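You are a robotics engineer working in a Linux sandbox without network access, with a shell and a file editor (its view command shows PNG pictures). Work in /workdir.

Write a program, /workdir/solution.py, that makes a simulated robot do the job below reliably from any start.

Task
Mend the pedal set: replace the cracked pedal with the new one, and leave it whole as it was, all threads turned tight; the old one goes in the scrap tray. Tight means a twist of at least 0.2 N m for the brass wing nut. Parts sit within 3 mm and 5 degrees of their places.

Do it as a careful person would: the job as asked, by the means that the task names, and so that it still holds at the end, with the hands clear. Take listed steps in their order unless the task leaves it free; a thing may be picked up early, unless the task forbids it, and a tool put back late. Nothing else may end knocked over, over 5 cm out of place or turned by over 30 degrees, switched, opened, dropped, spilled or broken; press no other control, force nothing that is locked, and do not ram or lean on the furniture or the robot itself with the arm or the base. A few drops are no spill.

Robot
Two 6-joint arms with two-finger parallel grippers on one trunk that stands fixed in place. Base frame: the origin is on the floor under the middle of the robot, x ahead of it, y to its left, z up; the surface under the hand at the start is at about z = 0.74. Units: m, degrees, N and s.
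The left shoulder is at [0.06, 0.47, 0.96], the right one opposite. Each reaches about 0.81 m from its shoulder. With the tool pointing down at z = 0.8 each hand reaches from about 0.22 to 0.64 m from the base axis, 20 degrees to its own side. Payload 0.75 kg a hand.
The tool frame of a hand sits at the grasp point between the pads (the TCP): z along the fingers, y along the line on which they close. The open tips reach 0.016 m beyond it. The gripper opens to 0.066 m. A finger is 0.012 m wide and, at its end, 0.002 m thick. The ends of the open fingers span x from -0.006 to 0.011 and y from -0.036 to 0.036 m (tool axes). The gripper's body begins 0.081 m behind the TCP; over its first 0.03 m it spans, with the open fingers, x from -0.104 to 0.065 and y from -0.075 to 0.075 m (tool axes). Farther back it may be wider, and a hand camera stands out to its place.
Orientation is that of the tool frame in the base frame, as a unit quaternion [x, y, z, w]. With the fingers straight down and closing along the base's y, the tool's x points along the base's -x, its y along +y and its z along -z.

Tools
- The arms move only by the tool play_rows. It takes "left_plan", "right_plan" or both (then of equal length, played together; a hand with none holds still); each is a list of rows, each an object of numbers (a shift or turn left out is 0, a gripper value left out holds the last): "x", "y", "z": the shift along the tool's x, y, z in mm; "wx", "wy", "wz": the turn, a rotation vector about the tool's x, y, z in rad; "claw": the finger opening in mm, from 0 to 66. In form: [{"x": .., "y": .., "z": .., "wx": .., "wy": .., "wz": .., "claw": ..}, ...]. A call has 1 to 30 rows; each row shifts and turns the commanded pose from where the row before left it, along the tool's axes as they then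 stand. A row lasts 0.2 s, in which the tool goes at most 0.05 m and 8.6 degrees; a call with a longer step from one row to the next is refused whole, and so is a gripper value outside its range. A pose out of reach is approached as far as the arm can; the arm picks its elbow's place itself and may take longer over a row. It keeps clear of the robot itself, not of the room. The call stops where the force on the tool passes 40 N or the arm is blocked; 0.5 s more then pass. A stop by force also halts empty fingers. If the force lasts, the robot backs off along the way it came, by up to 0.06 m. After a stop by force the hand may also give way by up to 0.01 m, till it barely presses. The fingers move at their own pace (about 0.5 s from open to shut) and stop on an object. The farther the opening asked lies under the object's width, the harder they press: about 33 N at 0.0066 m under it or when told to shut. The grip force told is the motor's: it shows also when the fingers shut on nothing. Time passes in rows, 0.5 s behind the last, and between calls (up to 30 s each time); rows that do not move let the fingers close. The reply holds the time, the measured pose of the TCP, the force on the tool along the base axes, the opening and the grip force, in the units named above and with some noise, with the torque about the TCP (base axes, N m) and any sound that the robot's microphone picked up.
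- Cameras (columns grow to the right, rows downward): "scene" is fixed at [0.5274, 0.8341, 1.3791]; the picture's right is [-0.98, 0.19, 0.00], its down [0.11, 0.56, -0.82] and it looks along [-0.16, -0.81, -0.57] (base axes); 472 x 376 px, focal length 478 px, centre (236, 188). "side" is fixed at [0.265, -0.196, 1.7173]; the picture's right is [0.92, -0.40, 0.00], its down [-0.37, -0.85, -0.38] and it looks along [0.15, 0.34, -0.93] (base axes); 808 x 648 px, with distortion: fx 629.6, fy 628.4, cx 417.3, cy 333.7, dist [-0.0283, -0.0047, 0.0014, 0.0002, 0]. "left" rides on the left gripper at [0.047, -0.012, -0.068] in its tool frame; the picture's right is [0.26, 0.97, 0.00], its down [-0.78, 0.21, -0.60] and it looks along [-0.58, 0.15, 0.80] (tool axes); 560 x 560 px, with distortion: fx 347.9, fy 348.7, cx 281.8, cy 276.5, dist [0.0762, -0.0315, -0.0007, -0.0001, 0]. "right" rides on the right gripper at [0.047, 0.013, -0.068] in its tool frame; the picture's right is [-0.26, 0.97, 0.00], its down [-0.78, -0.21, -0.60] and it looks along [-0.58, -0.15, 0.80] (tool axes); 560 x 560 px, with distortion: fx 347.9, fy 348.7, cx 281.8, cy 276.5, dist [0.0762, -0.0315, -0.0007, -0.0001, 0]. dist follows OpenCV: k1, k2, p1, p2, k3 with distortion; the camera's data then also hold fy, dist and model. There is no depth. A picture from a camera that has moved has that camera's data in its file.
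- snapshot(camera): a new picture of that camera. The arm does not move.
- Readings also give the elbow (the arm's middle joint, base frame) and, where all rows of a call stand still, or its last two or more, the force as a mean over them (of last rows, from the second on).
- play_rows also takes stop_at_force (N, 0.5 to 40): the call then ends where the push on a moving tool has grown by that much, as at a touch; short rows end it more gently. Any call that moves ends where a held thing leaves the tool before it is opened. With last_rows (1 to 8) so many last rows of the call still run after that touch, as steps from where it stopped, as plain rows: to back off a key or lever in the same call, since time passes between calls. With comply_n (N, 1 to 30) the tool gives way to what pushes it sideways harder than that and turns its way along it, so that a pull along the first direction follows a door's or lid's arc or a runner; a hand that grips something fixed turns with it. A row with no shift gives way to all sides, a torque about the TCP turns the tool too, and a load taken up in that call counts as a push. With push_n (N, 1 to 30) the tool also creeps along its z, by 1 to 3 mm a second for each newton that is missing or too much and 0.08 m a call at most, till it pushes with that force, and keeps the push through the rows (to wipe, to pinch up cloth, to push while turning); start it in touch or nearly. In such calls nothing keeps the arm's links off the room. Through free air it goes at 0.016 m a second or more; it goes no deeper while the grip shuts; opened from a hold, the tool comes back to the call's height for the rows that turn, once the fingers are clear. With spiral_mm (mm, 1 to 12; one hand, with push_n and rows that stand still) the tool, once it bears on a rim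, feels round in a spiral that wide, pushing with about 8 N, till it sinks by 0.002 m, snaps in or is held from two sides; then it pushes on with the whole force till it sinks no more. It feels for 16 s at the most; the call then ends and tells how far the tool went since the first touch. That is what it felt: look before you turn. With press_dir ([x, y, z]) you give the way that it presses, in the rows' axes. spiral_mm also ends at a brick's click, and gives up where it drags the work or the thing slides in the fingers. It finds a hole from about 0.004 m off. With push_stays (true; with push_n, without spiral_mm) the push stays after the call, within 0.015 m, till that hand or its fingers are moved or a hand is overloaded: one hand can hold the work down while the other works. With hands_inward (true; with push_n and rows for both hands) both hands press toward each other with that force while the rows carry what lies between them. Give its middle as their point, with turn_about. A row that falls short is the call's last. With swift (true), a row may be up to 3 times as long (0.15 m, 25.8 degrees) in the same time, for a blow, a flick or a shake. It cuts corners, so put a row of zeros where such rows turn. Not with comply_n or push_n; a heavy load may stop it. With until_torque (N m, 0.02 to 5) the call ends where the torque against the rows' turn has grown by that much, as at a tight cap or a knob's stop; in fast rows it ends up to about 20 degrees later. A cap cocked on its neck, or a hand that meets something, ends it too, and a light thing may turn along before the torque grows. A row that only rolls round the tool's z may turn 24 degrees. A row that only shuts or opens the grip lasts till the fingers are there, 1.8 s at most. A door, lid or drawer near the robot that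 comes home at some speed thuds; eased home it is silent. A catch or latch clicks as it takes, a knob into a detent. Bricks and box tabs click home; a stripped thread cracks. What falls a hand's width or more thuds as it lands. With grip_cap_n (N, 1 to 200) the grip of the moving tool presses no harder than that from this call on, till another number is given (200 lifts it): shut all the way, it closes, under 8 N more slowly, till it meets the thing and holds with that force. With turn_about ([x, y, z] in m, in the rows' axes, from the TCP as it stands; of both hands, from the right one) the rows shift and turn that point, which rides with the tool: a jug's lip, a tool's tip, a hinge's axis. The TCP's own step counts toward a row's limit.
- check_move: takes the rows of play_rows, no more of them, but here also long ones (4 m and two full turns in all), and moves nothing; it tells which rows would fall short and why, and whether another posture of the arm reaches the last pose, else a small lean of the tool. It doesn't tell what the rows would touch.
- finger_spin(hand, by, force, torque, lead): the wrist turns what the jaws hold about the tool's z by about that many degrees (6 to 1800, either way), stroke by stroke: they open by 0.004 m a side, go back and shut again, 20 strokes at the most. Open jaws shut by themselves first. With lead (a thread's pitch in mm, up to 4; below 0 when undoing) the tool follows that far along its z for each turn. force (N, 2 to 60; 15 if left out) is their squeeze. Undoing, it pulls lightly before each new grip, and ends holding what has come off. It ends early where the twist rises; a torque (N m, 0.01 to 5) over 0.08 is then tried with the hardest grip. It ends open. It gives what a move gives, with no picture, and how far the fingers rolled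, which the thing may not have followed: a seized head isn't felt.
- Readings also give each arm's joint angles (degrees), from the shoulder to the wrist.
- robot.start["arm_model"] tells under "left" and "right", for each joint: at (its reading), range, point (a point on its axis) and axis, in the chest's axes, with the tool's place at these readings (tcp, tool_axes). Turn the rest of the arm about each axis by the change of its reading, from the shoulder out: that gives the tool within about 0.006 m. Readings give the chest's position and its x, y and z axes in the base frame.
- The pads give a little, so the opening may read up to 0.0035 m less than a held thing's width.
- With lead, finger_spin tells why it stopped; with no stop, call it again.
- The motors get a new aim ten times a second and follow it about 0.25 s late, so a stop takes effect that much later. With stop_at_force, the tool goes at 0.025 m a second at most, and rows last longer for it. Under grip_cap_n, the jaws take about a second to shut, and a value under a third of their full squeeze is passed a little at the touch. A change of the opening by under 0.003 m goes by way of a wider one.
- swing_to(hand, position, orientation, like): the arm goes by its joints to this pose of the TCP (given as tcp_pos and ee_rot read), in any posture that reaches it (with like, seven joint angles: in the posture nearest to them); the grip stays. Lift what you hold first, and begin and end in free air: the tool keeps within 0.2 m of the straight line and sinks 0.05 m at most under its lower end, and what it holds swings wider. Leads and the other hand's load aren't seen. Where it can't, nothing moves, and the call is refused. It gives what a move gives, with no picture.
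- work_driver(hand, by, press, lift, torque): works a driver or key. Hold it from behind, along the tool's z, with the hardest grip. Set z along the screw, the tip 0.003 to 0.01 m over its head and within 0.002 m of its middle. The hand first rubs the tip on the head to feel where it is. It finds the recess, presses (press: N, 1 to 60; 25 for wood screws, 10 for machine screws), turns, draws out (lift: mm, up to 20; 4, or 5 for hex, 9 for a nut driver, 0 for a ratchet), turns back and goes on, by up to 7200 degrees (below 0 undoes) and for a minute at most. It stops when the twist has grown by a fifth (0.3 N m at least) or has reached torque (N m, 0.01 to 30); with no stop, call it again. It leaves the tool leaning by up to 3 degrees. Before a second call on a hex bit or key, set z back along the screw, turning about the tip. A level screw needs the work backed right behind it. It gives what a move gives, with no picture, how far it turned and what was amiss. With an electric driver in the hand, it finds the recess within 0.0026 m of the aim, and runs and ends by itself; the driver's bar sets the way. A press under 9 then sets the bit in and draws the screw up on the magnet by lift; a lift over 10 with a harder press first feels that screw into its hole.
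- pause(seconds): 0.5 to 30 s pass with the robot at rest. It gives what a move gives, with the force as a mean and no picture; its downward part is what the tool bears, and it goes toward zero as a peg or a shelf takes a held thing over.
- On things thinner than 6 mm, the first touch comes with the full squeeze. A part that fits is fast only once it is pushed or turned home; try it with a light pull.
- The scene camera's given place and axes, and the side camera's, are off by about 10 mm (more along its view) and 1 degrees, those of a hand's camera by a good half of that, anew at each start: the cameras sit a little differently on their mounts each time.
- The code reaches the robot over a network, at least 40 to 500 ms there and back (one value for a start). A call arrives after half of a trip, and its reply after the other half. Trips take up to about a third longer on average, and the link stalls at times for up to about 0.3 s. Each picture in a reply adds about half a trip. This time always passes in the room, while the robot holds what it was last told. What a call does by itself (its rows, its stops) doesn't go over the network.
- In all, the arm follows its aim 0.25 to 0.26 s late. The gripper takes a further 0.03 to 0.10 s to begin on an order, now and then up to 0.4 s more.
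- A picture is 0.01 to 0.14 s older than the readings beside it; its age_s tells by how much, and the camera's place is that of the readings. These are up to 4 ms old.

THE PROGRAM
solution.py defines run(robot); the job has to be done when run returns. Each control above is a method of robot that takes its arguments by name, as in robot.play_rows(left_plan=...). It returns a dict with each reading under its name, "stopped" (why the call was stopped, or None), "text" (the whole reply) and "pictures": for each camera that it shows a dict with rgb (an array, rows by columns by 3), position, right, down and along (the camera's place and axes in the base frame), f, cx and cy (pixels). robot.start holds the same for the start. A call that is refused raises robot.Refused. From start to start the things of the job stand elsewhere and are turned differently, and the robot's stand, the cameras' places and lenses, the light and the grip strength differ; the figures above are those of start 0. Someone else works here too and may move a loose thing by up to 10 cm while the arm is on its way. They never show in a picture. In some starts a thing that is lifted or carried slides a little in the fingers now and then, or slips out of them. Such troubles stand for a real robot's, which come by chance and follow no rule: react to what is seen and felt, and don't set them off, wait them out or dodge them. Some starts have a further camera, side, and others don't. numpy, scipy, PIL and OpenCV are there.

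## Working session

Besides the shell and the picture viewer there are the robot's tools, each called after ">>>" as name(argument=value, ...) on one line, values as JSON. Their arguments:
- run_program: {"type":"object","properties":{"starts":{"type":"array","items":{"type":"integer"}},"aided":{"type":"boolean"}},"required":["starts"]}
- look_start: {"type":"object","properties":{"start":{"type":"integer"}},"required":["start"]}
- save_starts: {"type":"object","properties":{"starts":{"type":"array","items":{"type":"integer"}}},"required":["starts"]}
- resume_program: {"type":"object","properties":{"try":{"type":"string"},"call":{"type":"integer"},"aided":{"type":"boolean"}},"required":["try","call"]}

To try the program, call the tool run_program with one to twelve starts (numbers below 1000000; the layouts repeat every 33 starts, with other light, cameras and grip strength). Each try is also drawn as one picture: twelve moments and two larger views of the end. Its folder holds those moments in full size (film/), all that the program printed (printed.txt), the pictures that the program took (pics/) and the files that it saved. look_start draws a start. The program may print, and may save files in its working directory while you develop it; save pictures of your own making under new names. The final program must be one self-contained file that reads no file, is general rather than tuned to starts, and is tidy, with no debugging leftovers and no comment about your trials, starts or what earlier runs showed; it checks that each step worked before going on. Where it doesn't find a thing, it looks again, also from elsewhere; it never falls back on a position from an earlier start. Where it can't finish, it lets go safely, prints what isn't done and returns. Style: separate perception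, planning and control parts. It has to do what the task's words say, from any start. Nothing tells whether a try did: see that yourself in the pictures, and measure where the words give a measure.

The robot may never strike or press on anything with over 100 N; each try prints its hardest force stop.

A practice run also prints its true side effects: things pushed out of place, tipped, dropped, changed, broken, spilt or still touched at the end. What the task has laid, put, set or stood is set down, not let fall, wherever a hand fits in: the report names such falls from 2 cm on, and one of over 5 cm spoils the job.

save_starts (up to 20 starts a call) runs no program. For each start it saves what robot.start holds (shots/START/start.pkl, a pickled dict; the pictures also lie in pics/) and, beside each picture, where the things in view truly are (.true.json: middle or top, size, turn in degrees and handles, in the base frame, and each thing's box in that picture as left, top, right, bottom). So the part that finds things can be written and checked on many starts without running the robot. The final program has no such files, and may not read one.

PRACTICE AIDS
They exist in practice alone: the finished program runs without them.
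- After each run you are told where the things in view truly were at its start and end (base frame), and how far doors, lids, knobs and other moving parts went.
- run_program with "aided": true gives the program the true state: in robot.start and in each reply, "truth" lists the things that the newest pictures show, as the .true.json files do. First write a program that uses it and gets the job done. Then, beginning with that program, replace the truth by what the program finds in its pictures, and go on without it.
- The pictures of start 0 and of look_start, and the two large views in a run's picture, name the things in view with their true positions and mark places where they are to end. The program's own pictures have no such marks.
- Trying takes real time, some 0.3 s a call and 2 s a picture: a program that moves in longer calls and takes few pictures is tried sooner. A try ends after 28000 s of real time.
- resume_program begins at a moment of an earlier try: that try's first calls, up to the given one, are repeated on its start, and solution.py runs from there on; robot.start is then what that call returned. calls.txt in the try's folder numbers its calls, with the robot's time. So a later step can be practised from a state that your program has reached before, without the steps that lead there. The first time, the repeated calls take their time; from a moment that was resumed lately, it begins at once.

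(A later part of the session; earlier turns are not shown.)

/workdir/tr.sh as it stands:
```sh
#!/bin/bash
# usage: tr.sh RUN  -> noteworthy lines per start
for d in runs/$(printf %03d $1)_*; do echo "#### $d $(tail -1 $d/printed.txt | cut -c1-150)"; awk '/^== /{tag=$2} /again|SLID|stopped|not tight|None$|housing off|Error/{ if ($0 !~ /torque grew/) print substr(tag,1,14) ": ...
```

>>> run_program(starts=[2,3,5,7,8,9,10,11])

```text
start 2: the program ran to its end; ended at 2642 s after 1415 calls; force stops 0; side effects: none; picture: runs/028_start2/film.png
truly, at the start (base frame, m): pedal housing middle [0.437, 0.146, 0.783], turned -125.0 degrees; left pedal middle [0.452, 0.217, 0.779], turned -125.0 degrees; middle pedal middle [0.413, 0.163, 0.779], turned -125.0 degrees; new pedal middle [0.453, -0.074, 0.75], turned -82.0 degrees; housing cover middle [0.438, 0.146, 0.815], turned -125.0 degrees; brass wing nut middle [0.505, 0.211, 0.822], turned -125.0 degrees; brass wing nut middle [0.399, 0.061, 0.822], turned -125.0 degrees; cracked pedal middle [0.375, 0.109, 0.779], turned -125.0 degrees; brass scrap top [0.427, -0.252, 0.744], turned -90.0 degrees; scrap tray middle [0.427, -0.252, 0.754], turned -90.0 degrees; hammer rest rail middle [0.432, 0.442, 0.748], turned -1.0 degrees; felt hammer head middle [0.339, 0.515, 0.779], turned -90.0 degrees; felt hammer head middle [0.339, 0.547, 0.779], turned -90.0 degrees; leaflet middle [0.74, 0.013, 0.873], turned -85.0 degrees; felt hammer head middle [0.339, 0.579, 0.779], turned -90.0 degrees
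truly, at the end (base frame, m): pedal housing middle [0.432, 0.141, 0.783], turned -126.0 degrees; left pedal middle [0.447, 0.213, 0.779], turned -126.0 degrees; middle pedal middle [0.408, 0.158, 0.779], turned -126.0 degrees; new pedal middle [0.37, 0.105, 0.779], turned -126.0 degrees; housing cover middle [0.433, 0.141, 0.815], turned -126.0 degrees; brass wing nut middle [0.5, 0.205, 0.822], turned -41.0 degrees; brass wing nut middle [0.393, 0.055, 0.822], turned -100.0 degrees; cracked pedal middle [0.427, -0.25, 0.754], turned -90.0 degrees; brass scrap top [0.427, -0.252, 0.744], turned -90.0 degrees; felt hammer head middle [0.339, 0.515, 0.779], turned -90.0 degrees; felt hammer head middle [0.339, 0.547, 0.779], turned -90.0 degrees; felt hammer head middle [0.339, 0.579, 0.779], turned -90.0 degrees; white mailer left front ear middle [0.268, -0.514, 0.741], turned to -0.0 degrees (shut 90.0, open 0.0); white mailer left wall top middle [0.355, -0.475, 0.741], turned to 0.0 degrees (shut 90.0, open 0.0); white mailer left inner wall middle [0.355, -0.443, 0.741], turned to 0.0 degrees (shut 90.0, open 0.0); felt hammer head middle [0.339, 0.611, 0.779], turned -90.0 degrees
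truly, parts that move: white mailer left wall top turns from 90 (shut) to 0 (open) degrees: 0 at the start, 0 to 0 on the way, 0 at the end; white mailer left inner wall turns from 90 (shut) to 0 (open) degrees: 0 at the start, 0 to 0 on the way, 0 at the end; white mailer left front ear turns from 90 (shut) to 0 (open) degrees: -0 at the start, -0 to -0 on the way, -0 at the end; white mailer left outer wall turns from 90 (shut) to 0 (open) degrees: -0 at the start, -0 to -0 on the way, -0 at the end; white mailer left back ear turns from 90 (shut) to 0 (open) degrees: 0 at the start, 0 to 0 on the way, 0 at the end; white mailer front wall turns from 90 (shut) to 0 (open) degrees: 0 at the start, 0 to 0 on the way, 0 at the end; white mailer left lid wing turns from 90 (shut) to 0 (open) degrees: 0 at the start, 0 to 0 on the way, 0 at the end; white mailer tuck flap turns from 90 (shut) to 0 (open) degrees: -0 at the start, -0 to -0 on the way, -0 at the end
done 1415 t 2642

start 3: the program ran to its end; ended at 1558 s after 801 calls; force stops 0; side effects: none; picture: runs/028_start3/film.png
truly, at the start (base frame, m): pedal housing middle [0.428, 0.1, 0.783], turned -70.0 degrees; left pedal middle [0.377, 0.153, 0.779], turned -70.0 degrees; middle pedal middle [0.4, 0.09, 0.779], turned -70.0 degrees; new pedal middle [0.54, -0.176, 0.75], turned 39.0 degrees; housing cover middle [0.428, 0.1, 0.815], turned -70.0 degrees; brass wing nut middle [0.414, 0.193, 0.822], turned -70.0 degrees; brass wing nut middle [0.476, 0.02, 0.822], turned -70.0 degrees; cracked pedal middle [0.422, 0.028, 0.779], turned -70.0 degrees; brass scrap top [0.477, -0.352, 0.744], turned -90.0 degrees; felt hammer head middle [0.389, 0.415, 0.779], turned -90.0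 degrees; hammer rest rail middle [0.482, 0.342, 0.748], turned -1.0 degrees; felt hammer head middle [0.389, 0.447, 0.779], turned -90.0 degrees; felt hammer head middle [0.389, 0.479, 0.779], turned -90.0 degrees; felt hammer head middle [0.389, 0.511, 0.779], turned -90.0 degrees; head rack middle [0.385, 0.495, 0.761], turned -90.0 degrees; felt hammer head middle [0.389, 0.543, 0.779], turned -90.0 degrees
truly, at the end (base frame, m): pedal housing middle [0.428, 0.101, 0.783], turned -70.0 degrees; left pedal middle [0.378, 0.154, 0.779], turned -70.0 degrees; middle pedal middle [0.401, 0.091, 0.779], turned -70.0 degrees; new pedal middle [0.423, 0.028, 0.779], turned -70.0 degrees; housing cover middle [0.429, 0.101, 0.815], turned -70.0 degrees; brass wing nut middle [0.414, 0.194, 0.822], turned 51.0 degrees; brass wing nut middle [0.477, 0.021, 0.822], turned 134.0 degrees; cracked pedal middle [0.48, -0.351, 0.754], turned -90.0 degrees; brass scrap top [0.477, -0.352, 0.744], turned -90.0 degrees; felt hammer head middle [0.389, 0.447, 0.779], turned -90.0 degrees; felt hammer head middle [0.389, 0.479, 0.779], turned -90.0 degrees; felt hammer head middle [0.389, 0.511, 0.779], turned -90.0 degrees; felt hammer head middle [0.389, 0.415, 0.779], turned -90.0 degrees; felt hammer head middle [0.389, 0.543, 0.779], turned -90.0 degrees; felt hammer head middle [0.389, 0.575, 0.779], turned -90.0 degrees; head rack middle [0.385, 0.495, 0.761], turned -90.0 degrees
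truly, parts that move: white mailer left inner wall turns from 90 (shut) to 0 (open) degrees: 0 at the start, 0 to 0 on the way, 0 at the end; white mailer left front ear turns from 90 (shut) to 0 (open) degrees: -0 at the start, -0 to -0 on the way, -0 at the end; white mailer left wall top turns from 90 (shut) to 0 (open) degrees: 0 at the start, 0 to 0 on the way, 0 at the end; white mailer left outer wall turns from 90 (shut) to 0 (open) degrees: -0 at the start, -0 to -0 on the way, -0 at the end; white mailer left back ear turns from 90 (shut) to 0 (open) degrees: 0 at the start, 0 to 0 on the way, 0 at the end; white mailer front wall turns from 90 (shut) to 0 (open) degrees: 0 at the start, 0 to 0 on the way, 0 at the end
done 801 t 1558

start 5: the program ran to its end; ended at 1997 s after 1121 calls; force stops 0; side effects: none; picture: runs/028_start5/film.png
truly, at the start (base frame, m): pedal housing middle [0.502, 0.134, 0.783], turned -76.0 degrees; left pedal middle [0.457, 0.191, 0.779], turned -76.0 degrees; middle pedal middle [0.473, 0.127, 0.779], turned -76.0 degrees; new pedal middle [0.374, -0.079, 0.75], turned -80.0 degrees; housing cover middle [0.502, 0.134, 0.815], turned -76.0 degrees; brass wing nut middle [0.498, 0.228, 0.822], turned -76.0 degrees; brass wing nut middle [0.541, 0.049, 0.822], turned -76.0 degrees; cracked pedal middle [0.489, 0.062, 0.779], turned -76.0 degrees; brass scrap top [0.427, -0.252, 0.744], turned -90.0 degrees; hammer rest rail middle [0.432, 0.442, 0.748], turned -1.0 degrees; scrap tray middle [0.427, -0.252, 0.754], turned -90.0 degrees; felt hammer head middle [0.338, 0.515, 0.779], turned -90.0 degrees; leaflet middle [0.733, 0.138, 0.873], turned -88.0 degrees; felt hammer head middle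 [0.338, 0.579, 0.779], turned -90.0 degrees
truly, at the end (base frame, m): pedal housing middle [0.501, 0.136, 0.783], turned -76.0 degrees; left pedal middle [0.456, 0.194, 0.779], turned -76.0 degrees; middle pedal middle [0.472, 0.129, 0.779], turned -77.0 degrees; new pedal middle [0.488, 0.063, 0.779], turned -76.0 degrees; housing cover middle [0.502, 0.135, 0.815], turned -76.0 degrees; brass wing nut middle [0.497, 0.229, 0.822], turned 27.0 degrees; brass wing nut middle [0.54, 0.05, 0.822], turned 130.0 degrees; cracked pedal middle [0.427, -0.251, 0.754], turned -90.0 degrees; brass scrap top [0.427, -0.252, 0.744], turned -90.0 degrees; felt hammer head middle [0.338, 0.515, 0.779], turned -90.0 degrees; felt hammer head middle [0.338, 0.579, 0.779], turned -90.0 degrees; white mailer left wall top middle [0.355, -0.475, 0.741], turned to 0.0 degrees (shut 90.0, open 0.0); felt hammer head middle [0.338, 0.611, 0.779], turned -90.0 degrees; white mailer left inner wall middle [0.355, -0.443, 0.741], turned to 0.0 degrees (shut 90.0, open 0.0); white mailer left outer wall middle [0.355, -0.507, 0.741], turned to -0.0 degrees (shut 90.0, open 0.0); white mailer left front ear middle [0.268, -0.514, 0.741], turned to -0.0 degrees (shut 90.0, open 0.0)
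truly, parts that move: white mailer left front ear turns from 90 (shut) to 0 (open) degrees: -0 at the start, -0 to -0 on the way, -0 at the end; white mailer left wall top turns from 90 (shut) to 0 (open) degrees: 0 at the start, 0 to 0 on the way, 0 at the end; white mailer left inner wall turns from 90 (shut) to 0 (open) degrees: 0 at the start, 0 to 0 on the way, 0 at the end; white mailer left outer wall turns from 90 (shut) to 0 (open) degrees: -0 at the start, -0 to -0 on the way, -0 at the end; white mailer left back ear turns from 90 (shut) to 0 (open) degrees: 0 at the start, 0 to 0 on the way, 0 at the end; white mailer front wall turns from 90 (shut) to 0 (open) degrees: 0 at the start, 0 to 0 on the way, 0 at the end
done 1121 t 1997

start 7: the program ran to its end; ended at 740 s after 393 calls; force stops 0; side effects: sustain pedal on the floor; picture: runs/028_start7/film.png
truly, at the start (base frame, m): pedal housing middle [0.464, 0.279, 0.783], turned -146.0 degrees; left pedal middle [0.503, 0.34, 0.779], turned -146.0 degrees; middle pedal middle [0.448, 0.303, 0.779], turned -146.0 degrees; new pedal middle [0.522, 0.039, 0.75], turned -74.0 degrees; housing cover middle [0.465, 0.278, 0.815], turned -146.0 degrees; brass wing nut middle [0.551, 0.314, 0.822], turned -146.0 degrees; brass wing nut middle [0.398, 0.212, 0.822], turned -146.0 degrees; cracked pedal middle [0.393, 0.267, 0.779], turned -146.0 degrees; brass scrap top [0.477, -0.202, 0.744], turned -90.0 degrees; felt hammer head middle [0.389, 0.565, 0.779], turned -90.0 degrees; hammer rest rail middle [0.482, 0.492, 0.748], turned -1.0 degrees; felt hammer head middle [0.389, 0.597, 0.779], turned -90.0 degrees; felt hammer head middle [0.389, 0.629, 0.779], turned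 -90.0 degrees; scrap tray middle [0.477, -0.202, 0.754], turned -90.0 degrees; felt hammer head middle [0.389, 0.661, 0.779], turned -90.0 degrees; head rack middle [0.385, 0.645, 0.761], turned -90.0 degrees
truly, at the end (base frame, m): pedal housing middle [0.349, 0.079, 0.783], turned -102.0 degrees; left pedal middle [0.334, 0.151, 0.779], turned -102.0 degrees; middle pedal middle [0.32, 0.086, 0.779], turned -102.0 degrees; new pedal middle [0.253, -0.173, 0.016], turned 119.0 degrees; housing cover middle [0.35, 0.079, 0.815], turned -102.0 degrees; brass wing nut middle [0.386, 0.166, 0.822], turned -102.0 degrees; brass wing nut middle [0.348, -0.014, 0.822], turned -102.0 degrees; cracked pedal middle [0.307, 0.021, 0.779], turned -102.0 degrees; brass scrap top [0.477, -0.202, 0.744], turned -90.0 degrees; felt hammer head middle [0.389, 0.565, 0.779], turned -90.0 degrees; felt hammer head middle [0.389, 0.597, 0.779], turned -90.0 degrees; felt hammer head middle [0.389, 0.629, 0.779], turned -90.0 degrees; felt hammer head middle [0.389, 0.661, 0.779], turned -90.0 degrees; head rack middle [0.385, 0.645, 0.761], turned -90.0 degrees; hammer rest rail middle [0.482, 0.492, 0.748], turned -1.0 degrees; felt hammer head middle [0.389, 0.693, 0.779], turned -90.0 degrees
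truly, parts that move: white mailer left front ear turns from 90 (shut) to 0 (open) degrees: -0 at the start, -0 to -0 on the way, -0 at the end; white mailer left outer wall turns from 90 (shut) to 0 (open) degrees: -0 at the start, -0 to -0 on the way, -0 at the end; white mailer left wall top turns from 90 (shut) to 0 (open) degrees: 0 at the start, 0 to 0 on the way, 0 at the end; white mailer front wall turns from 90 (shut) to 0 (open) degrees: 0 at the start, 0 to 0 on the way, 0 at the end; white mailer left inner wall turns from 90 (shut) to 0 (open) degrees: 0 at the start, 0 to 0 on the way, 0 at the end; white mailer left back ear turns from 90 (shut) to 0 (open) degrees: 0 at the start, 0 to 0 on the way, 0 at the end
FAILED arrange 391 Stuck('the new pedal is not to be found')

start 8: the program ran to its end; ended at 309 s after 156 calls; force stops 1, the hardest at 41 N; side effects: none; picture: runs/028_start8/film.png
truly, at the start (base frame, m): pedal housing middle [0.539, 0.15, 0.783], turned -84.0 degrees; left pedal middle [0.503, 0.213, 0.779], turned -84.0 degrees; middle pedal middle [0.51, 0.147, 0.779], turned -84.0 degrees; new pedal middle [0.542, -0.055, 0.75], turned -103.0 degrees; housing cover middle [0.539, 0.15, 0.815], turned -84.0 degrees; brass wing nut middle [0.548, 0.244, 0.822], turned -84.0 degrees; brass wing nut middle [0.567, 0.06, 0.822], turned -84.0 degrees; cracked pedal middle [0.516, 0.081, 0.779], turned -84.0 degrees; brass scrap top [0.55, -0.214, 0.744], turned 81.0 degrees; hammer rest rail middle [0.532, 0.392, 0.748], turned -1.0 degrees; felt hammer head middle [0.439, 0.465, 0.779], turned -90.0 degrees; felt hammer head middle [0.439, 0.497, 0.779], turned -90.0 degrees; felt hammer head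 middle [0.439, 0.529, 0.779], turned -90.0 degrees; scrap tray middle [0.55, -0.214, 0.754], turned 81.0 degrees; head rack middle [0.435, 0.545, 0.761], turned -90.0 degrees
truly, at the end (base frame, m): pedal housing middle [0.358, 0.081, 0.783], turned -89.0 degrees; left pedal middle [0.328, 0.147, 0.779], turned -90.0 degrees; middle pedal middle [0.329, 0.081, 0.779], turned -89.0 degrees; new pedal middle [0.45, -0.298, 0.75], turned -100.0 degrees; housing cover middle [0.359, 0.081, 0.815], turned -89.0 degrees; brass wing nut middle [0.376, 0.173, 0.822], turned -89.0 degrees; brass wing nut middle [0.378, -0.011, 0.822], turned -89.0 degrees; cracked pedal middle [0.33, 0.014, 0.779], turned -89.0 degrees; brass scrap top [0.55, -0.214, 0.744], turned 81.0 degrees; white mailer left front ear middle [0.368, -0.564, 0.741], turned to -0.0 degrees (shut 90.0, open 0.0); white mailer left inner wall middle [0.455, -0.493, 0.741], turned to 0.0 degrees (shut 90.0, open 0.0); white mailer left wall top middle [0.455, -0.525, 0.741], turned to 0.0 degrees (shut 90.0, open 0.0); white mailer left outer wall middle [0.455, -0.557, 0.741], turned to -0.0 degrees (shut 90.0, open 0.0); white mailer front wall middle [0.367, -0.68, 0.741], turned to 0.0 degrees (shut 90.0, open 0.0); white mailer left back ear middle [0.542, -0.564, 0.741], turned to 0.0 degrees (shut 90.0, open 0.0); white mailer middle [0.455, -0.68, 0.741], turned -90.0 degrees
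truly, parts that move: white mailer left front ear turns from 90 (shut) to 0 (open) degrees: -0 at the start, -0 to -0 on the way, -0 at the end; white mailer left inner wall turns from 90 (shut) to 0 (open) degrees: 0 at the start, 0 to 0 on the way, 0 at the end; white mailer left wall top turns from 90 (shut) to 0 (open) degrees: 0 at the start, 0 to 0 on the way, 0 at the end; white mailer left outer wall turns from 90 (shut) to 0 (open) degrees: -0 at the start, -0 to -0 on the way, -0 at the end; white mailer left back ear turns from 90 (shut) to 0 (open) degrees: 0 at the start, 0 to 0 on the way, 0 at the end; white mailer front wall turns from 90 (shut) to 0 (open) degrees: 0 at the start, 0 to 0 on the way, 0 at the end
FAILED arrange 154 Stuck('the housing is not to be found')

start 9: the program ran to its end; ended at 1712 s after 1169 calls; force stops 0; side effects: none; picture: runs/028_start9/film.png
truly, at the start (base frame, m): pedal housing middle [0.438, 0.132, 0.783], turned -134.0 degrees; left pedal middle [0.462, 0.2, 0.779], turned -134.0 degrees; middle pedal middle [0.416, 0.153, 0.779], turned -134.0 degrees; new pedal middle [0.368, -0.069, 0.75], turned -89.0 degrees; housing cover middle [0.438, 0.132, 0.815], turned -134.0 degrees; brass wing nut middle [0.515, 0.185, 0.822], turned -134.0 degrees; brass wing nut middle [0.387, 0.053, 0.822], turned -134.0 degrees; cracked pedal middle [0.37, 0.105, 0.779], turned -134.0 degrees; brass scrap top [0.427, -0.202, 0.744], turned -90.0 degrees; scrap tray middle [0.427, -0.202, 0.754], turned -90.0 degrees; white mailer left inner wall middle [0.355, -0.393, 0.741], turned to 0.0 degrees (shut 90.0, open 0.0); white mailer left wall top middle [0.355, -0.425, 0.741], turned to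 0.0 degrees (shut 90.0, open 0.0); hammer rest rail middle [0.432, 0.492, 0.748], turned -1.0 degrees; felt hammer head middle [0.338, 0.565, 0.779], turned -90.0 degrees
truly, at the end (base frame, m): pedal housing middle [0.435, 0.129, 0.783], turned -135.0 degrees; left pedal middle [0.461, 0.197, 0.779], turned -135.0 degrees; middle pedal middle [0.415, 0.15, 0.779], turned -135.0 degrees; new pedal middle [0.368, 0.103, 0.779], turned -135.0 degrees; housing cover middle [0.436, 0.13, 0.815], turned -135.0 degrees; brass wing nut middle [0.513, 0.182, 0.822], turned -30.0 degrees; brass wing nut middle [0.384, 0.051, 0.822], turned -109.0 degrees; cracked pedal middle [0.426, -0.201, 0.754], turned -90.0 degrees; brass scrap top [0.427, -0.202, 0.744], turned -90.0 degrees; felt hammer head middle [0.338, 0.565, 0.779], turned -90.0 degrees; white mailer left front ear middle [0.268, -0.464, 0.741], turned to -0.0 degrees (shut 90.0, open 0.0); felt hammer head middle [0.338, 0.597, 0.779], turned -90.0 degrees; white mailer left outer wall middle [0.355, -0.457, 0.741], turned to -0.0 degrees (shut 90.0, open 0.0); white mailer left wall top middle [0.355, -0.425, 0.741], turned to 0.0 degrees (shut 90.0, open 0.0); white mailer left inner wall middle [0.355, -0.393, 0.741], turned to 0.0 degrees (shut 90.0, open 0.0); felt hammer head middle [0.338, 0.629, 0.779], turned -90.0 degrees
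truly, parts that move: white mailer left inner wall turns from 90 (shut) to 0 (open) degrees: 0 at the start, 0 to 0 on the way, 0 at the end; white mailer left wall top turns from 90 (shut) to 0 (open) degrees: 0 at the start, 0 to 0 on the way, 0 at the end; white mailer left front ear turns from 90 (shut) to 0 (open) degrees: -0 at the start, -0 to -0 on the way, -0 at the end; white mailer left outer wall turns from 90 (shut) to 0 (open) degrees: -0 at the start, -0 to -0 on the way, -0 at the end; white mailer front wall turns from 90 (shut) to 0 (open) degrees: 0 at the start, 0 to 0 on the way, 0 at the end; white mailer left back ear turns from 90 (shut) to 0 (open) degrees: 0 at the start, 0 to 0 on the way, 0 at the end
done 1169 t 1712

start 10: the program ran to its end; ended at 329 s after 228 calls; force stops 0; side effects: none; picture: runs/028_start10/film.png
truly, at the start (base frame, m): pedal housing middle [0.473, 0.098, 0.783], turned -55.0 degrees; left pedal middle [0.41, 0.135, 0.779], turned -55.0 degrees; middle pedal middle [0.449, 0.081, 0.779], turned -55.0 degrees; new pedal middle [0.449, -0.152, 0.75], turned -87.0 degrees; housing cover middle [0.473, 0.098, 0.815], turned -55.0 degrees; brass wing nut middle [0.434, 0.184, 0.822], turned -55.0 degrees; brass wing nut middle [0.541, 0.034, 0.822], turned -55.0 degrees; cracked pedal middle [0.487, 0.027, 0.779], turned -55.0 degrees; brass scrap top [0.527, -0.302, 0.744], turned -90.0 degrees; felt hammer head middle [0.438, 0.465, 0.779], turned -90.0 degrees; hammer rest rail middle [0.532, 0.392, 0.748], turned -1.0 degrees; felt hammer head middle [0.438, 0.497, 0.779], turned -90.0 degrees; felt hammer head middle [0.438, 0.529, 0.779], turned -90.0 degrees; scrap tray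 middle [0.527, -0.302, 0.754], turned -90.0 degrees; felt hammer head middle [0.438, 0.561, 0.779], turned -90.0 degrees; head rack middle [0.434, 0.545, 0.761], turned -90.0 degrees
truly, at the end (base frame, m): pedal housing middle [0.354, 0.021, 0.783], turned -90.0 degrees; left pedal middle [0.324, 0.088, 0.779], turned -90.0 degrees; middle pedal middle [0.325, 0.021, 0.779], turned -90.0 degrees; new pedal middle [0.449, -0.152, 0.75], turned -87.0 degrees; housing cover middle [0.354, 0.021, 0.815], turned -90.0 degrees; brass wing nut middle [0.372, 0.113, 0.822], turned -90.0 degrees; brass wing nut middle [0.373, -0.071, 0.822], turned -90.0 degrees; cracked pedal middle [0.325, -0.045, 0.779], turned -90.0 degrees; brass scrap top [0.527, -0.302, 0.744], turned -90.0 degrees; white mailer left front ear middle [0.369, -0.564, 0.741], turned to -0.0 degrees (shut 90.0, open 0.0); white mailer left inner wall middle [0.455, -0.493, 0.741], turned to 0.0 degrees (shut 90.0, open 0.0); white mailer left wall top middle [0.455, -0.525, 0.741], turned to 0.0 degrees (shut 90.0, open 0.0); white mailer left outer wall middle [0.455, -0.557, 0.741], turned to -0.0 degrees (shut 90.0, open 0.0); white mailer front wall middle [0.368, -0.68, 0.741], turned to 0.0 degrees (shut 90.0, open 0.0); white mailer left back ear middle [0.542, -0.564, 0.741], turned to 0.0 degrees (shut 90.0, open 0.0); white mailer middle [0.455, -0.68, 0.741], turned -90.0 degrees
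truly, parts that move: white mailer left front ear turns from 90 (shut) to 0 (open) degrees: -0 at the start, -0 to -0 on the way, -0 at the end; white mailer left inner wall turns from 90 (shut) to 0 (open) degrees: 0 at the start, 0 to 0 on the way, 0 at the end; white mailer left wall top turns from 90 (shut) to 0 (open) degrees: 0 at the start, 0 to 0 on the way, 0 at the end; white mailer left outer wall turns from 90 (shut) to 0 (open) degrees: -0 at the start, -0 to -0 on the way, -0 at the end; white mailer front wall turns from 90 (shut) to 0 (open) degrees: 0 at the start, 0 to 0 on the way, 0 at the end; white mailer left back ear turns from 90 (shut) to 0 (open) degrees: 0 at the start, 0 to 0 on the way, 0 at the end
FAILED arrange 226 Stuck('the housing is not to be found')

start 11: the program ran to its end; ended at 743 s after 400 calls; force stops 0; side effects: none; picture: runs/028_start11/film.png
truly, at the start (base frame, m): pedal housing middle [0.44, 0.079, 0.783], turned -61.0 degrees; left pedal middle [0.382, 0.123, 0.779], turned -61.0 degrees; middle pedal middle [0.414, 0.065, 0.779], turned -61.0 degrees; new pedal middle [0.384, -0.145, 0.75], turned -95.0 degrees; housing cover middle [0.44, 0.079, 0.815], turned -61.0 degrees; brass wing nut middle [0.412, 0.169, 0.822], turned -61.0 degrees; brass wing nut middle [0.5, 0.007, 0.822], turned -61.0 degrees; cracked pedal middle [0.445, 0.007, 0.779], turned -61.0 degrees; brass scrap top [0.427, -0.302, 0.744], turned -90.0 degrees; scrap tray middle [0.427, -0.302, 0.754], turned -90.0 degrees; hammer rest rail middle [0.432, 0.392, 0.748], turned -1.0 degrees; felt hammer head middle [0.339, 0.465, 0.779], turned -90.0 degrees; felt hammer head middle [0.339, 0.497, 0.779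], turned -90.0 degrees; white mailer left inner wall middle [0.355, -0.493, 0.741], turned to 0.0 degrees (shut 90.0, open 0.0); leaflet middle [0.739, -0.061, 0.873], turned -89.0 degrees
truly, at the end (base frame, m): pedal housing middle [0.35, 0.025, 0.783], turned -90.0 degrees; left pedal middle [0.321, 0.091, 0.779], turned -90.0 degrees; middle pedal middle [0.32, 0.025, 0.779], turned -90.0 degrees; new pedal middle [0.393, -0.175, 0.75], turned -80.0 degrees; keeper bar middle [0.368, 0.025, 0.79], turned -90.0 degrees; housing cover middle [0.405, 0.246, 0.759], turned 0.0 degrees; brass wing nut middle [0.276, 0.413, 0.749], turned 91.0 degrees; brass wing nut middle [0.402, -0.211, 0.749], turned -1.0 degrees; cracked pedal middle [0.32, -0.042, 0.779], turned -90.0 degrees; brass scrap top [0.427, -0.302, 0.744], turned -90.0 degrees; hammer rest rail middle [0.432, 0.392, 0.748], turned -1.0 degrees; felt hammer head middle [0.339, 0.465, 0.779], turned -90.0 degrees; felt hammer head middle [0.339, 0.497, 0.779], turned -90.0 degrees; white mailer left inner wall middle [0.355, -0.493, 0.741], turned to 0.0 degrees (shut 90.0, open 0.0); white mailer left wall top middle [0.355, -0.525, 0.741], turned to 0.0 degrees (shut 90.0, open 0.0); white mailer left front ear middle [0.268, -0.564, 0.741], turned to -0.0 degrees (shut 90.0, open 0.0)
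truly, parts that move: white mailer left inner wall turns from 90 (shut) to 0 (open) degrees: 0 at the start, 0 to 0 on the way, 0 at the end; white mailer left wall top turns from 90 (shut) to 0 (open) degrees: 0 at the start, 0 to 0 on the way, 0 at the end; white mailer left front ear turns from 90 (shut) to 0 (open) degrees: -0 at the start, -0 to -0 on the way, -0 at the end; white mailer left outer wall turns from 90 (shut) to 0 (open) degrees: -0 at the start, -0 to -0 on the way, -0 at the end; white mailer left back ear turns from 90 (shut) to 0 (open) degrees: 0 at the start, 0 to 0 on the way, 0 at the end; white mailer front wall turns from 90 (shut) to 0 (open) degrees: 0 at the start, 0 to 0 on the way, 0 at the end
FAILED take_off_cover 398 Stuck('the cover slipped out')
```

```bash
cd /workdir; ./tr.sh 28 130
```

```text
#### runs/028_start10 FAILED arrange 226 Stuck('the housing is not to be found')
arrange: seek housing True None
arrange: seek housing True None
arrange: seek housing True None
arrange: seek housing False None
arrange:    if DEBUG: hands.seek(arm, "housing"); print(' housing off', untwist(inv(goal) @ scene.poses["housing"]) * 1e3); return apart(s
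strokes
#### runs/028_start11 FAILED take_off_cover 398 Stuck('the cover slipped out')
arrange:  held firm 0.66 45 [-0.16 -0.05  0.24  1.21 -2.72 -1.9 ] slid 0.88 70 [-6.13 -0.29  4.36  2.17 17.49 -1.76] SLID
arrange: housing off [ 0.77 -0.41  0.    0.    0.    0.99]
strokes
#### runs/028_start2 done 1415 t 2642
arrange: housing off [  -6.93    3.29    0.      0.      0.   -200.43]
arrange:again: the housing has not got to its place
arrange: housing off [ 1.38 -0.25  0.    0.    0.   55.16]
restore: housing off [ 17.6   -0.85   0.     0.     0.   -36.4 ]
restore: housing off [ 10.75   2.31   0.     0.    -0.   -17.28]
restore: housing off [ 7.14 -0.49  0.    0.   -0.   -7.21]
strokes 13 12
#### runs/028_start3 done 801 t 1558
arrange: housing off [ -2.68  -0.39   0.     0.     0.   -16.63]
restore: housing off [-0.82  0.99 -0.   -0.   -0.    5.32]
strokes 12 13
#### runs/028_start5 done 1121 t 1997
arrange: housing off [ 0.38 -1.24  0.    0.    0.    0.84]
take_off_bar:  held firm 0.81 55 [-0.07 -0.01 -1.21  0.18  0.2   1.88] slid 1.00 72 [ -5.75   0.33   2.85  -3.01 -10.71   8.91] SLID
put_in_newpeda:  held firm 0.46 36 [ 0.14  0.26 -3.72  0.82  2.12 -8.23] slid 0.72 57 [-0.76  0.04 -0.64  0.74 88.14  1.08] SLID
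put_in_bar:  held firm 0.79 54 [-0.03  0.02 -0.1  -0.24  0.51 -0.17] slid 0.97 71 [-5.63  0.33  3.77 -3.37 -5.61  5.03] SLID
put_in_bar:again: the bar does not go in
fasten_leftnut: seek left nut True None
restore: housing off [-1.05  0.19  0.    0.   -0.   -1.65]
strokes 12 12
#### runs/028_start7 FAILED arrange 391 Stuck('the new pedal is not to be found')
arrange: housing off [  -9.18    5.16    0.      0.      0.   -236.79]
arrange:again: the housing has not got to its place
arrange: seek new pedal True None
arrange: seek new pedal False None
arrange: seek new pedal False None
arrange: seek new pedal False None
strokes
#### runs/028_start8 FAILED arrange 154 Stuck('the housing is not to be found')
arrange:  [54] stopped in row 6 (right hand): the force on the tool passed its limit at 41 N (the readings are from after the stop); the c
arrange:again: the fingers do not get round the new pedal
arrange: seek housing True None
arrange: seek housing False None
arrange: seek housing True None
arrange: seek housing False None
arrange:    if DEBUG: hands.seek(arm, "housing"); print(' housing off', untwist(inv(goal) @ scene.poses["housing"]) * 1e3); return apart(s
strokes
#### runs/028_start9 done 1169 t 1712
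arrange: housing off [  -7.56    4.51    0.      0.      0.   -340.89]
arrange:again: the housing has not got to its place
arrange: housing off [  3.35   2.06   0.     0.     0.   -13.82]
put_in_newpeda:  held firm 0.54 44 [ 0.17 -0.    0.15 -2.41 -7.83  0.2 ] slid 0.79 64 [-4.17  0.1   0.52 -1.66 -4.69 -3.15] SLID
fasten_leftnut: seek left nut True None
fasten_leftnut:  held firm 0.57 32 [ -0.23   0.02   2.76  -1.36  19.79 -38.92] slid 0.84 51 [ 3.39 -0.03 -0.44 -1.66 10.16 -1.44] SLID
restore: housing off [ 21.25   0.76   0.    -0.     0.   -95.6 ]
restore: housing off [  5.1    1.98   0.    -0.     0.   -22.54]
restore: housing off [ 2.69 -0.11  0.    0.    0.   -9.41]
strokes 12 12
```

```bash
cd /workdir && ls && wc -l src/*.py && cat build.py && cat e.py && cat devlib.py && cat tr.sh
```

```text
build.py
ctl.py
dev.py
devlib.py
dry.py
e.py
e2.py
ed.py
fing.py
fing2.py
fing3.py
fm.pkl
fr.npy
fr.py
g.npy
g1.pkl
g1.py
g2.pkl
g2.py
g3.py
g4.pkl
g4.py
geo.py
mont.py
nom.pkl
pics
reach.py
runs
shots
solution.py
src
src_bak3
start0
t1.py
t10.py
t11.py
t12.py
t13.py
t14.py
t15.py
t16.py
t17.py
t18.py
t19.py
t2.py
t20.py
t21.py
t22.py
t23.py
t3.py
t4.py
t5.py
t6.py
t7.py
t8.py
t9.py
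tab.py
tr.sh
v
vis.py
vl.py
x28.py
xl.py
xlib.py
  143 src/a_geometry.py
  242 src/b_vision.py
  206 src/c_models.py
  248 src/d_finding.py
   80 src/e_hand_eye.py
   55 src/g_scene.py
  199 src/h_planning.py
  222 src/m_arm.py
  222 src/n_skills.py
   91 src/o_fitting.py
  105 src/p_threads.py
  252 src/r_job.py
 2065 total
import glob,sys,base64,zlib
HEAD='''from dataclasses import dataclass, replace
from itertools import islice, product
from typing import NamedTuple

import cv2
import numpy as np
from scipy.optimize import least_squares
from scipy.spatial.transform import Rotation

'''
def source(extra=()):
    out=HEAD+''.join(open(f).read() for f in sorted(glob.glob('src/*.py')))
    for f in extra:
        if f.endswith('.pkl'): out+='STATE=%r\n'%base64.b64encode(zlib.compress(open(f,'rb').read())).decode()
        else: out+=open(f).read()
    return out
if __name__=='__main__': open('solution.py','w').write(source(sys.argv[1:]).rstrip()+'\n')
def run(robot):
    import time
    R=Spy(robot)
    try:
        J=restore(R) if 'STATE' in globals() else Job(R); J.k=getattr(J,'k',0)
        for words,step,*a in J.steps()[J.k:]:
            R.tag=step.__name__+''.join('_'+x.replace(' ','') for x in a)
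            print('==',R.tag,'call',R.n,'t %.0f'%R.last['t'],'cpu %.0f'%time.process_time())
            J.attempt(step,*a); J.k+=1; checkpoint(R,J,str(J.k))
        J.clear_hands()
        _print('done',R.n,'t %.0f'%R.last['t'])
    except Exception as e:
        import traceback; print(traceback.format_exc()[-900:]); _print('FAILED',R.tag,R.n,repr(e)[:150])
        for A in J.hands.arms.values(): A.load=None; A.look()
    finally: R.dump()
# ---- dev only ----
import pickle,base64,zlib
np.set_printoptions(precision=2,suppress=True,linewidth=200)
class Spy:
    """counts calls, logs pictures"""
    def __init__(s,robot,n=0): s.robot=robot; s.start=robot.start; s.n=n; s.log=[]; s.last=robot.start; s.Refused=robot.Refused; s.truth={}; s.tag=''; s.note(robot.start)
    def note(s,r):
        new={}
        for t in r.get('truth') or []: new.setdefault(t['name'],[]).append(t)
        s.truth.update(new)
    def __getattr__(s,name):
        if name.startswith('__'): raise AttributeError(name)
        def f(**k):
            s.n+=1; r=getattr(s.robot,name)(**k); s.note(r)
            if name=='snapshot': s.log.append(dict(tag=s.tag,cam=k['camera'],pic=r['pictures'][k['camera']],n=s.n,truth=r.get('truth'),r={a:b for a,b in s.last.items() if a not in('pictures','text','truth')}))
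            elif 'left_tcp_pos' in r:
                s.last=r; x=s.extra()
                if x: print('  [%d]'%s.n,*x)
            return r
        return f
    def extra(s): return [l for l in s.last['text'].split('\n') if l.strip() and not l.startswith(('left_','right_','chest','t:','left joints','right joints','stops so far'))]
    def dump(s): pickle.dump(s.log,open('log.pkl','wb'))
    def T(s,name,k=0):
        t=s.truth[name][k]; return level(*t['centre'][:2],BENCH,rad(t['yaw']))
    def tell(s,*names):
        for n in names:
            for t in s.truth.get(n,[]): print('    truth',n,t.get('centre'),t.get('size'),t.get('yaw'),t.get('tilt'),t.get('foot_top_z'))
_look=Arm.look
def _logged(self):
    v=_look(self); self.robot.log[-1].update(joints=v.joints,width=v.width,offsets=self.offsets.copy(),mount=self.mount.copy(),tool=v.tool); return v
Arm.look=_logged
class _P(pickle.Pickler):
    def persistent_id(s,o): return 'robot' if isinstance(o,Spy) else None
    def reducer_override(s,o):
        if isinstance(o,type) and globals().get(o.__name__) is o and o.__module__==Spy.__module__: return (eval,('__import__("builtins")._G["%s"]'%o.__name__,))
        return NotImplemented
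class _U(pickle.Unpickler):
    def persistent_load(s,i): return s.spy
import builtins,io; builtins._G=globals()
def checkpoint(spy,state,name):
    with open(f'state_{name}.pkl','wb') as f: _P(f).dump((spy.n,spy.truth,state))
    print('CHECKPOINT',name,'call',spy.n)
def restore(spy):
    u=_U(io.BytesIO(zlib.decompress(base64.b64decode(STATE)))); u.spy=spy; spy.n,t,state=u.load(); t.update(spy.truth); spy.truth=t; return state
def show(A,tag='',H=np.eye(4)):
    T=inv(H)@A.pose; print(tag,'p',T[:3,3]*1e3,'z',np.degrees(T[:2,2]),'yaw %.1f'%np.degrees(np.arctan2(-T[1,0],-T[0,0])),'F',A.force,'T',A.torque,'w',A.width)
DEBUG=2
_out=open('trace.txt','w'); _print=print
def print(*a,**k): _print(*a,file=_out,flush=True,**k)
def stages(robot,names,first=None):
    R=Spy(robot); import time
    try:
        J=restore(R) if 'STATE' in globals() else Job(R)
        for name,f in names:
            print('==',name,'call',R.n,'t %.0f'%R.last['t'],'cpu %.0f'%time.process_time()); R.tag=name; f(J)
            if name[0]!='_': checkpoint(R,J,name)
        _print('done',R.n,'t %.0f'%R.last['t'])
    except Exception as e:
        import traceback; print(traceback.format_exc()[-900:]); _print('FAILED',R.tag,R.n,repr(e)[:150])
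    finally: R.dump()
#!/bin/bash
# usage: tr.sh RUN  -> noteworthy lines per start
for d in runs/$(printf %03d $1)_*; do echo "#### $d $(tail -1 $d/printed.txt | cut -c1-150)"; awk '/^== /{tag=$2} /again|SLID|stopped|not tight|None$|housing off|Error/{ if ($0 !~ /torque grew/) print substr(tag,1,14) ":" substr($0,1,W)} /strokes/{s=s" "$2} END{print "strokes" s}' W=${2:-150} $d/trace.txt; done
```

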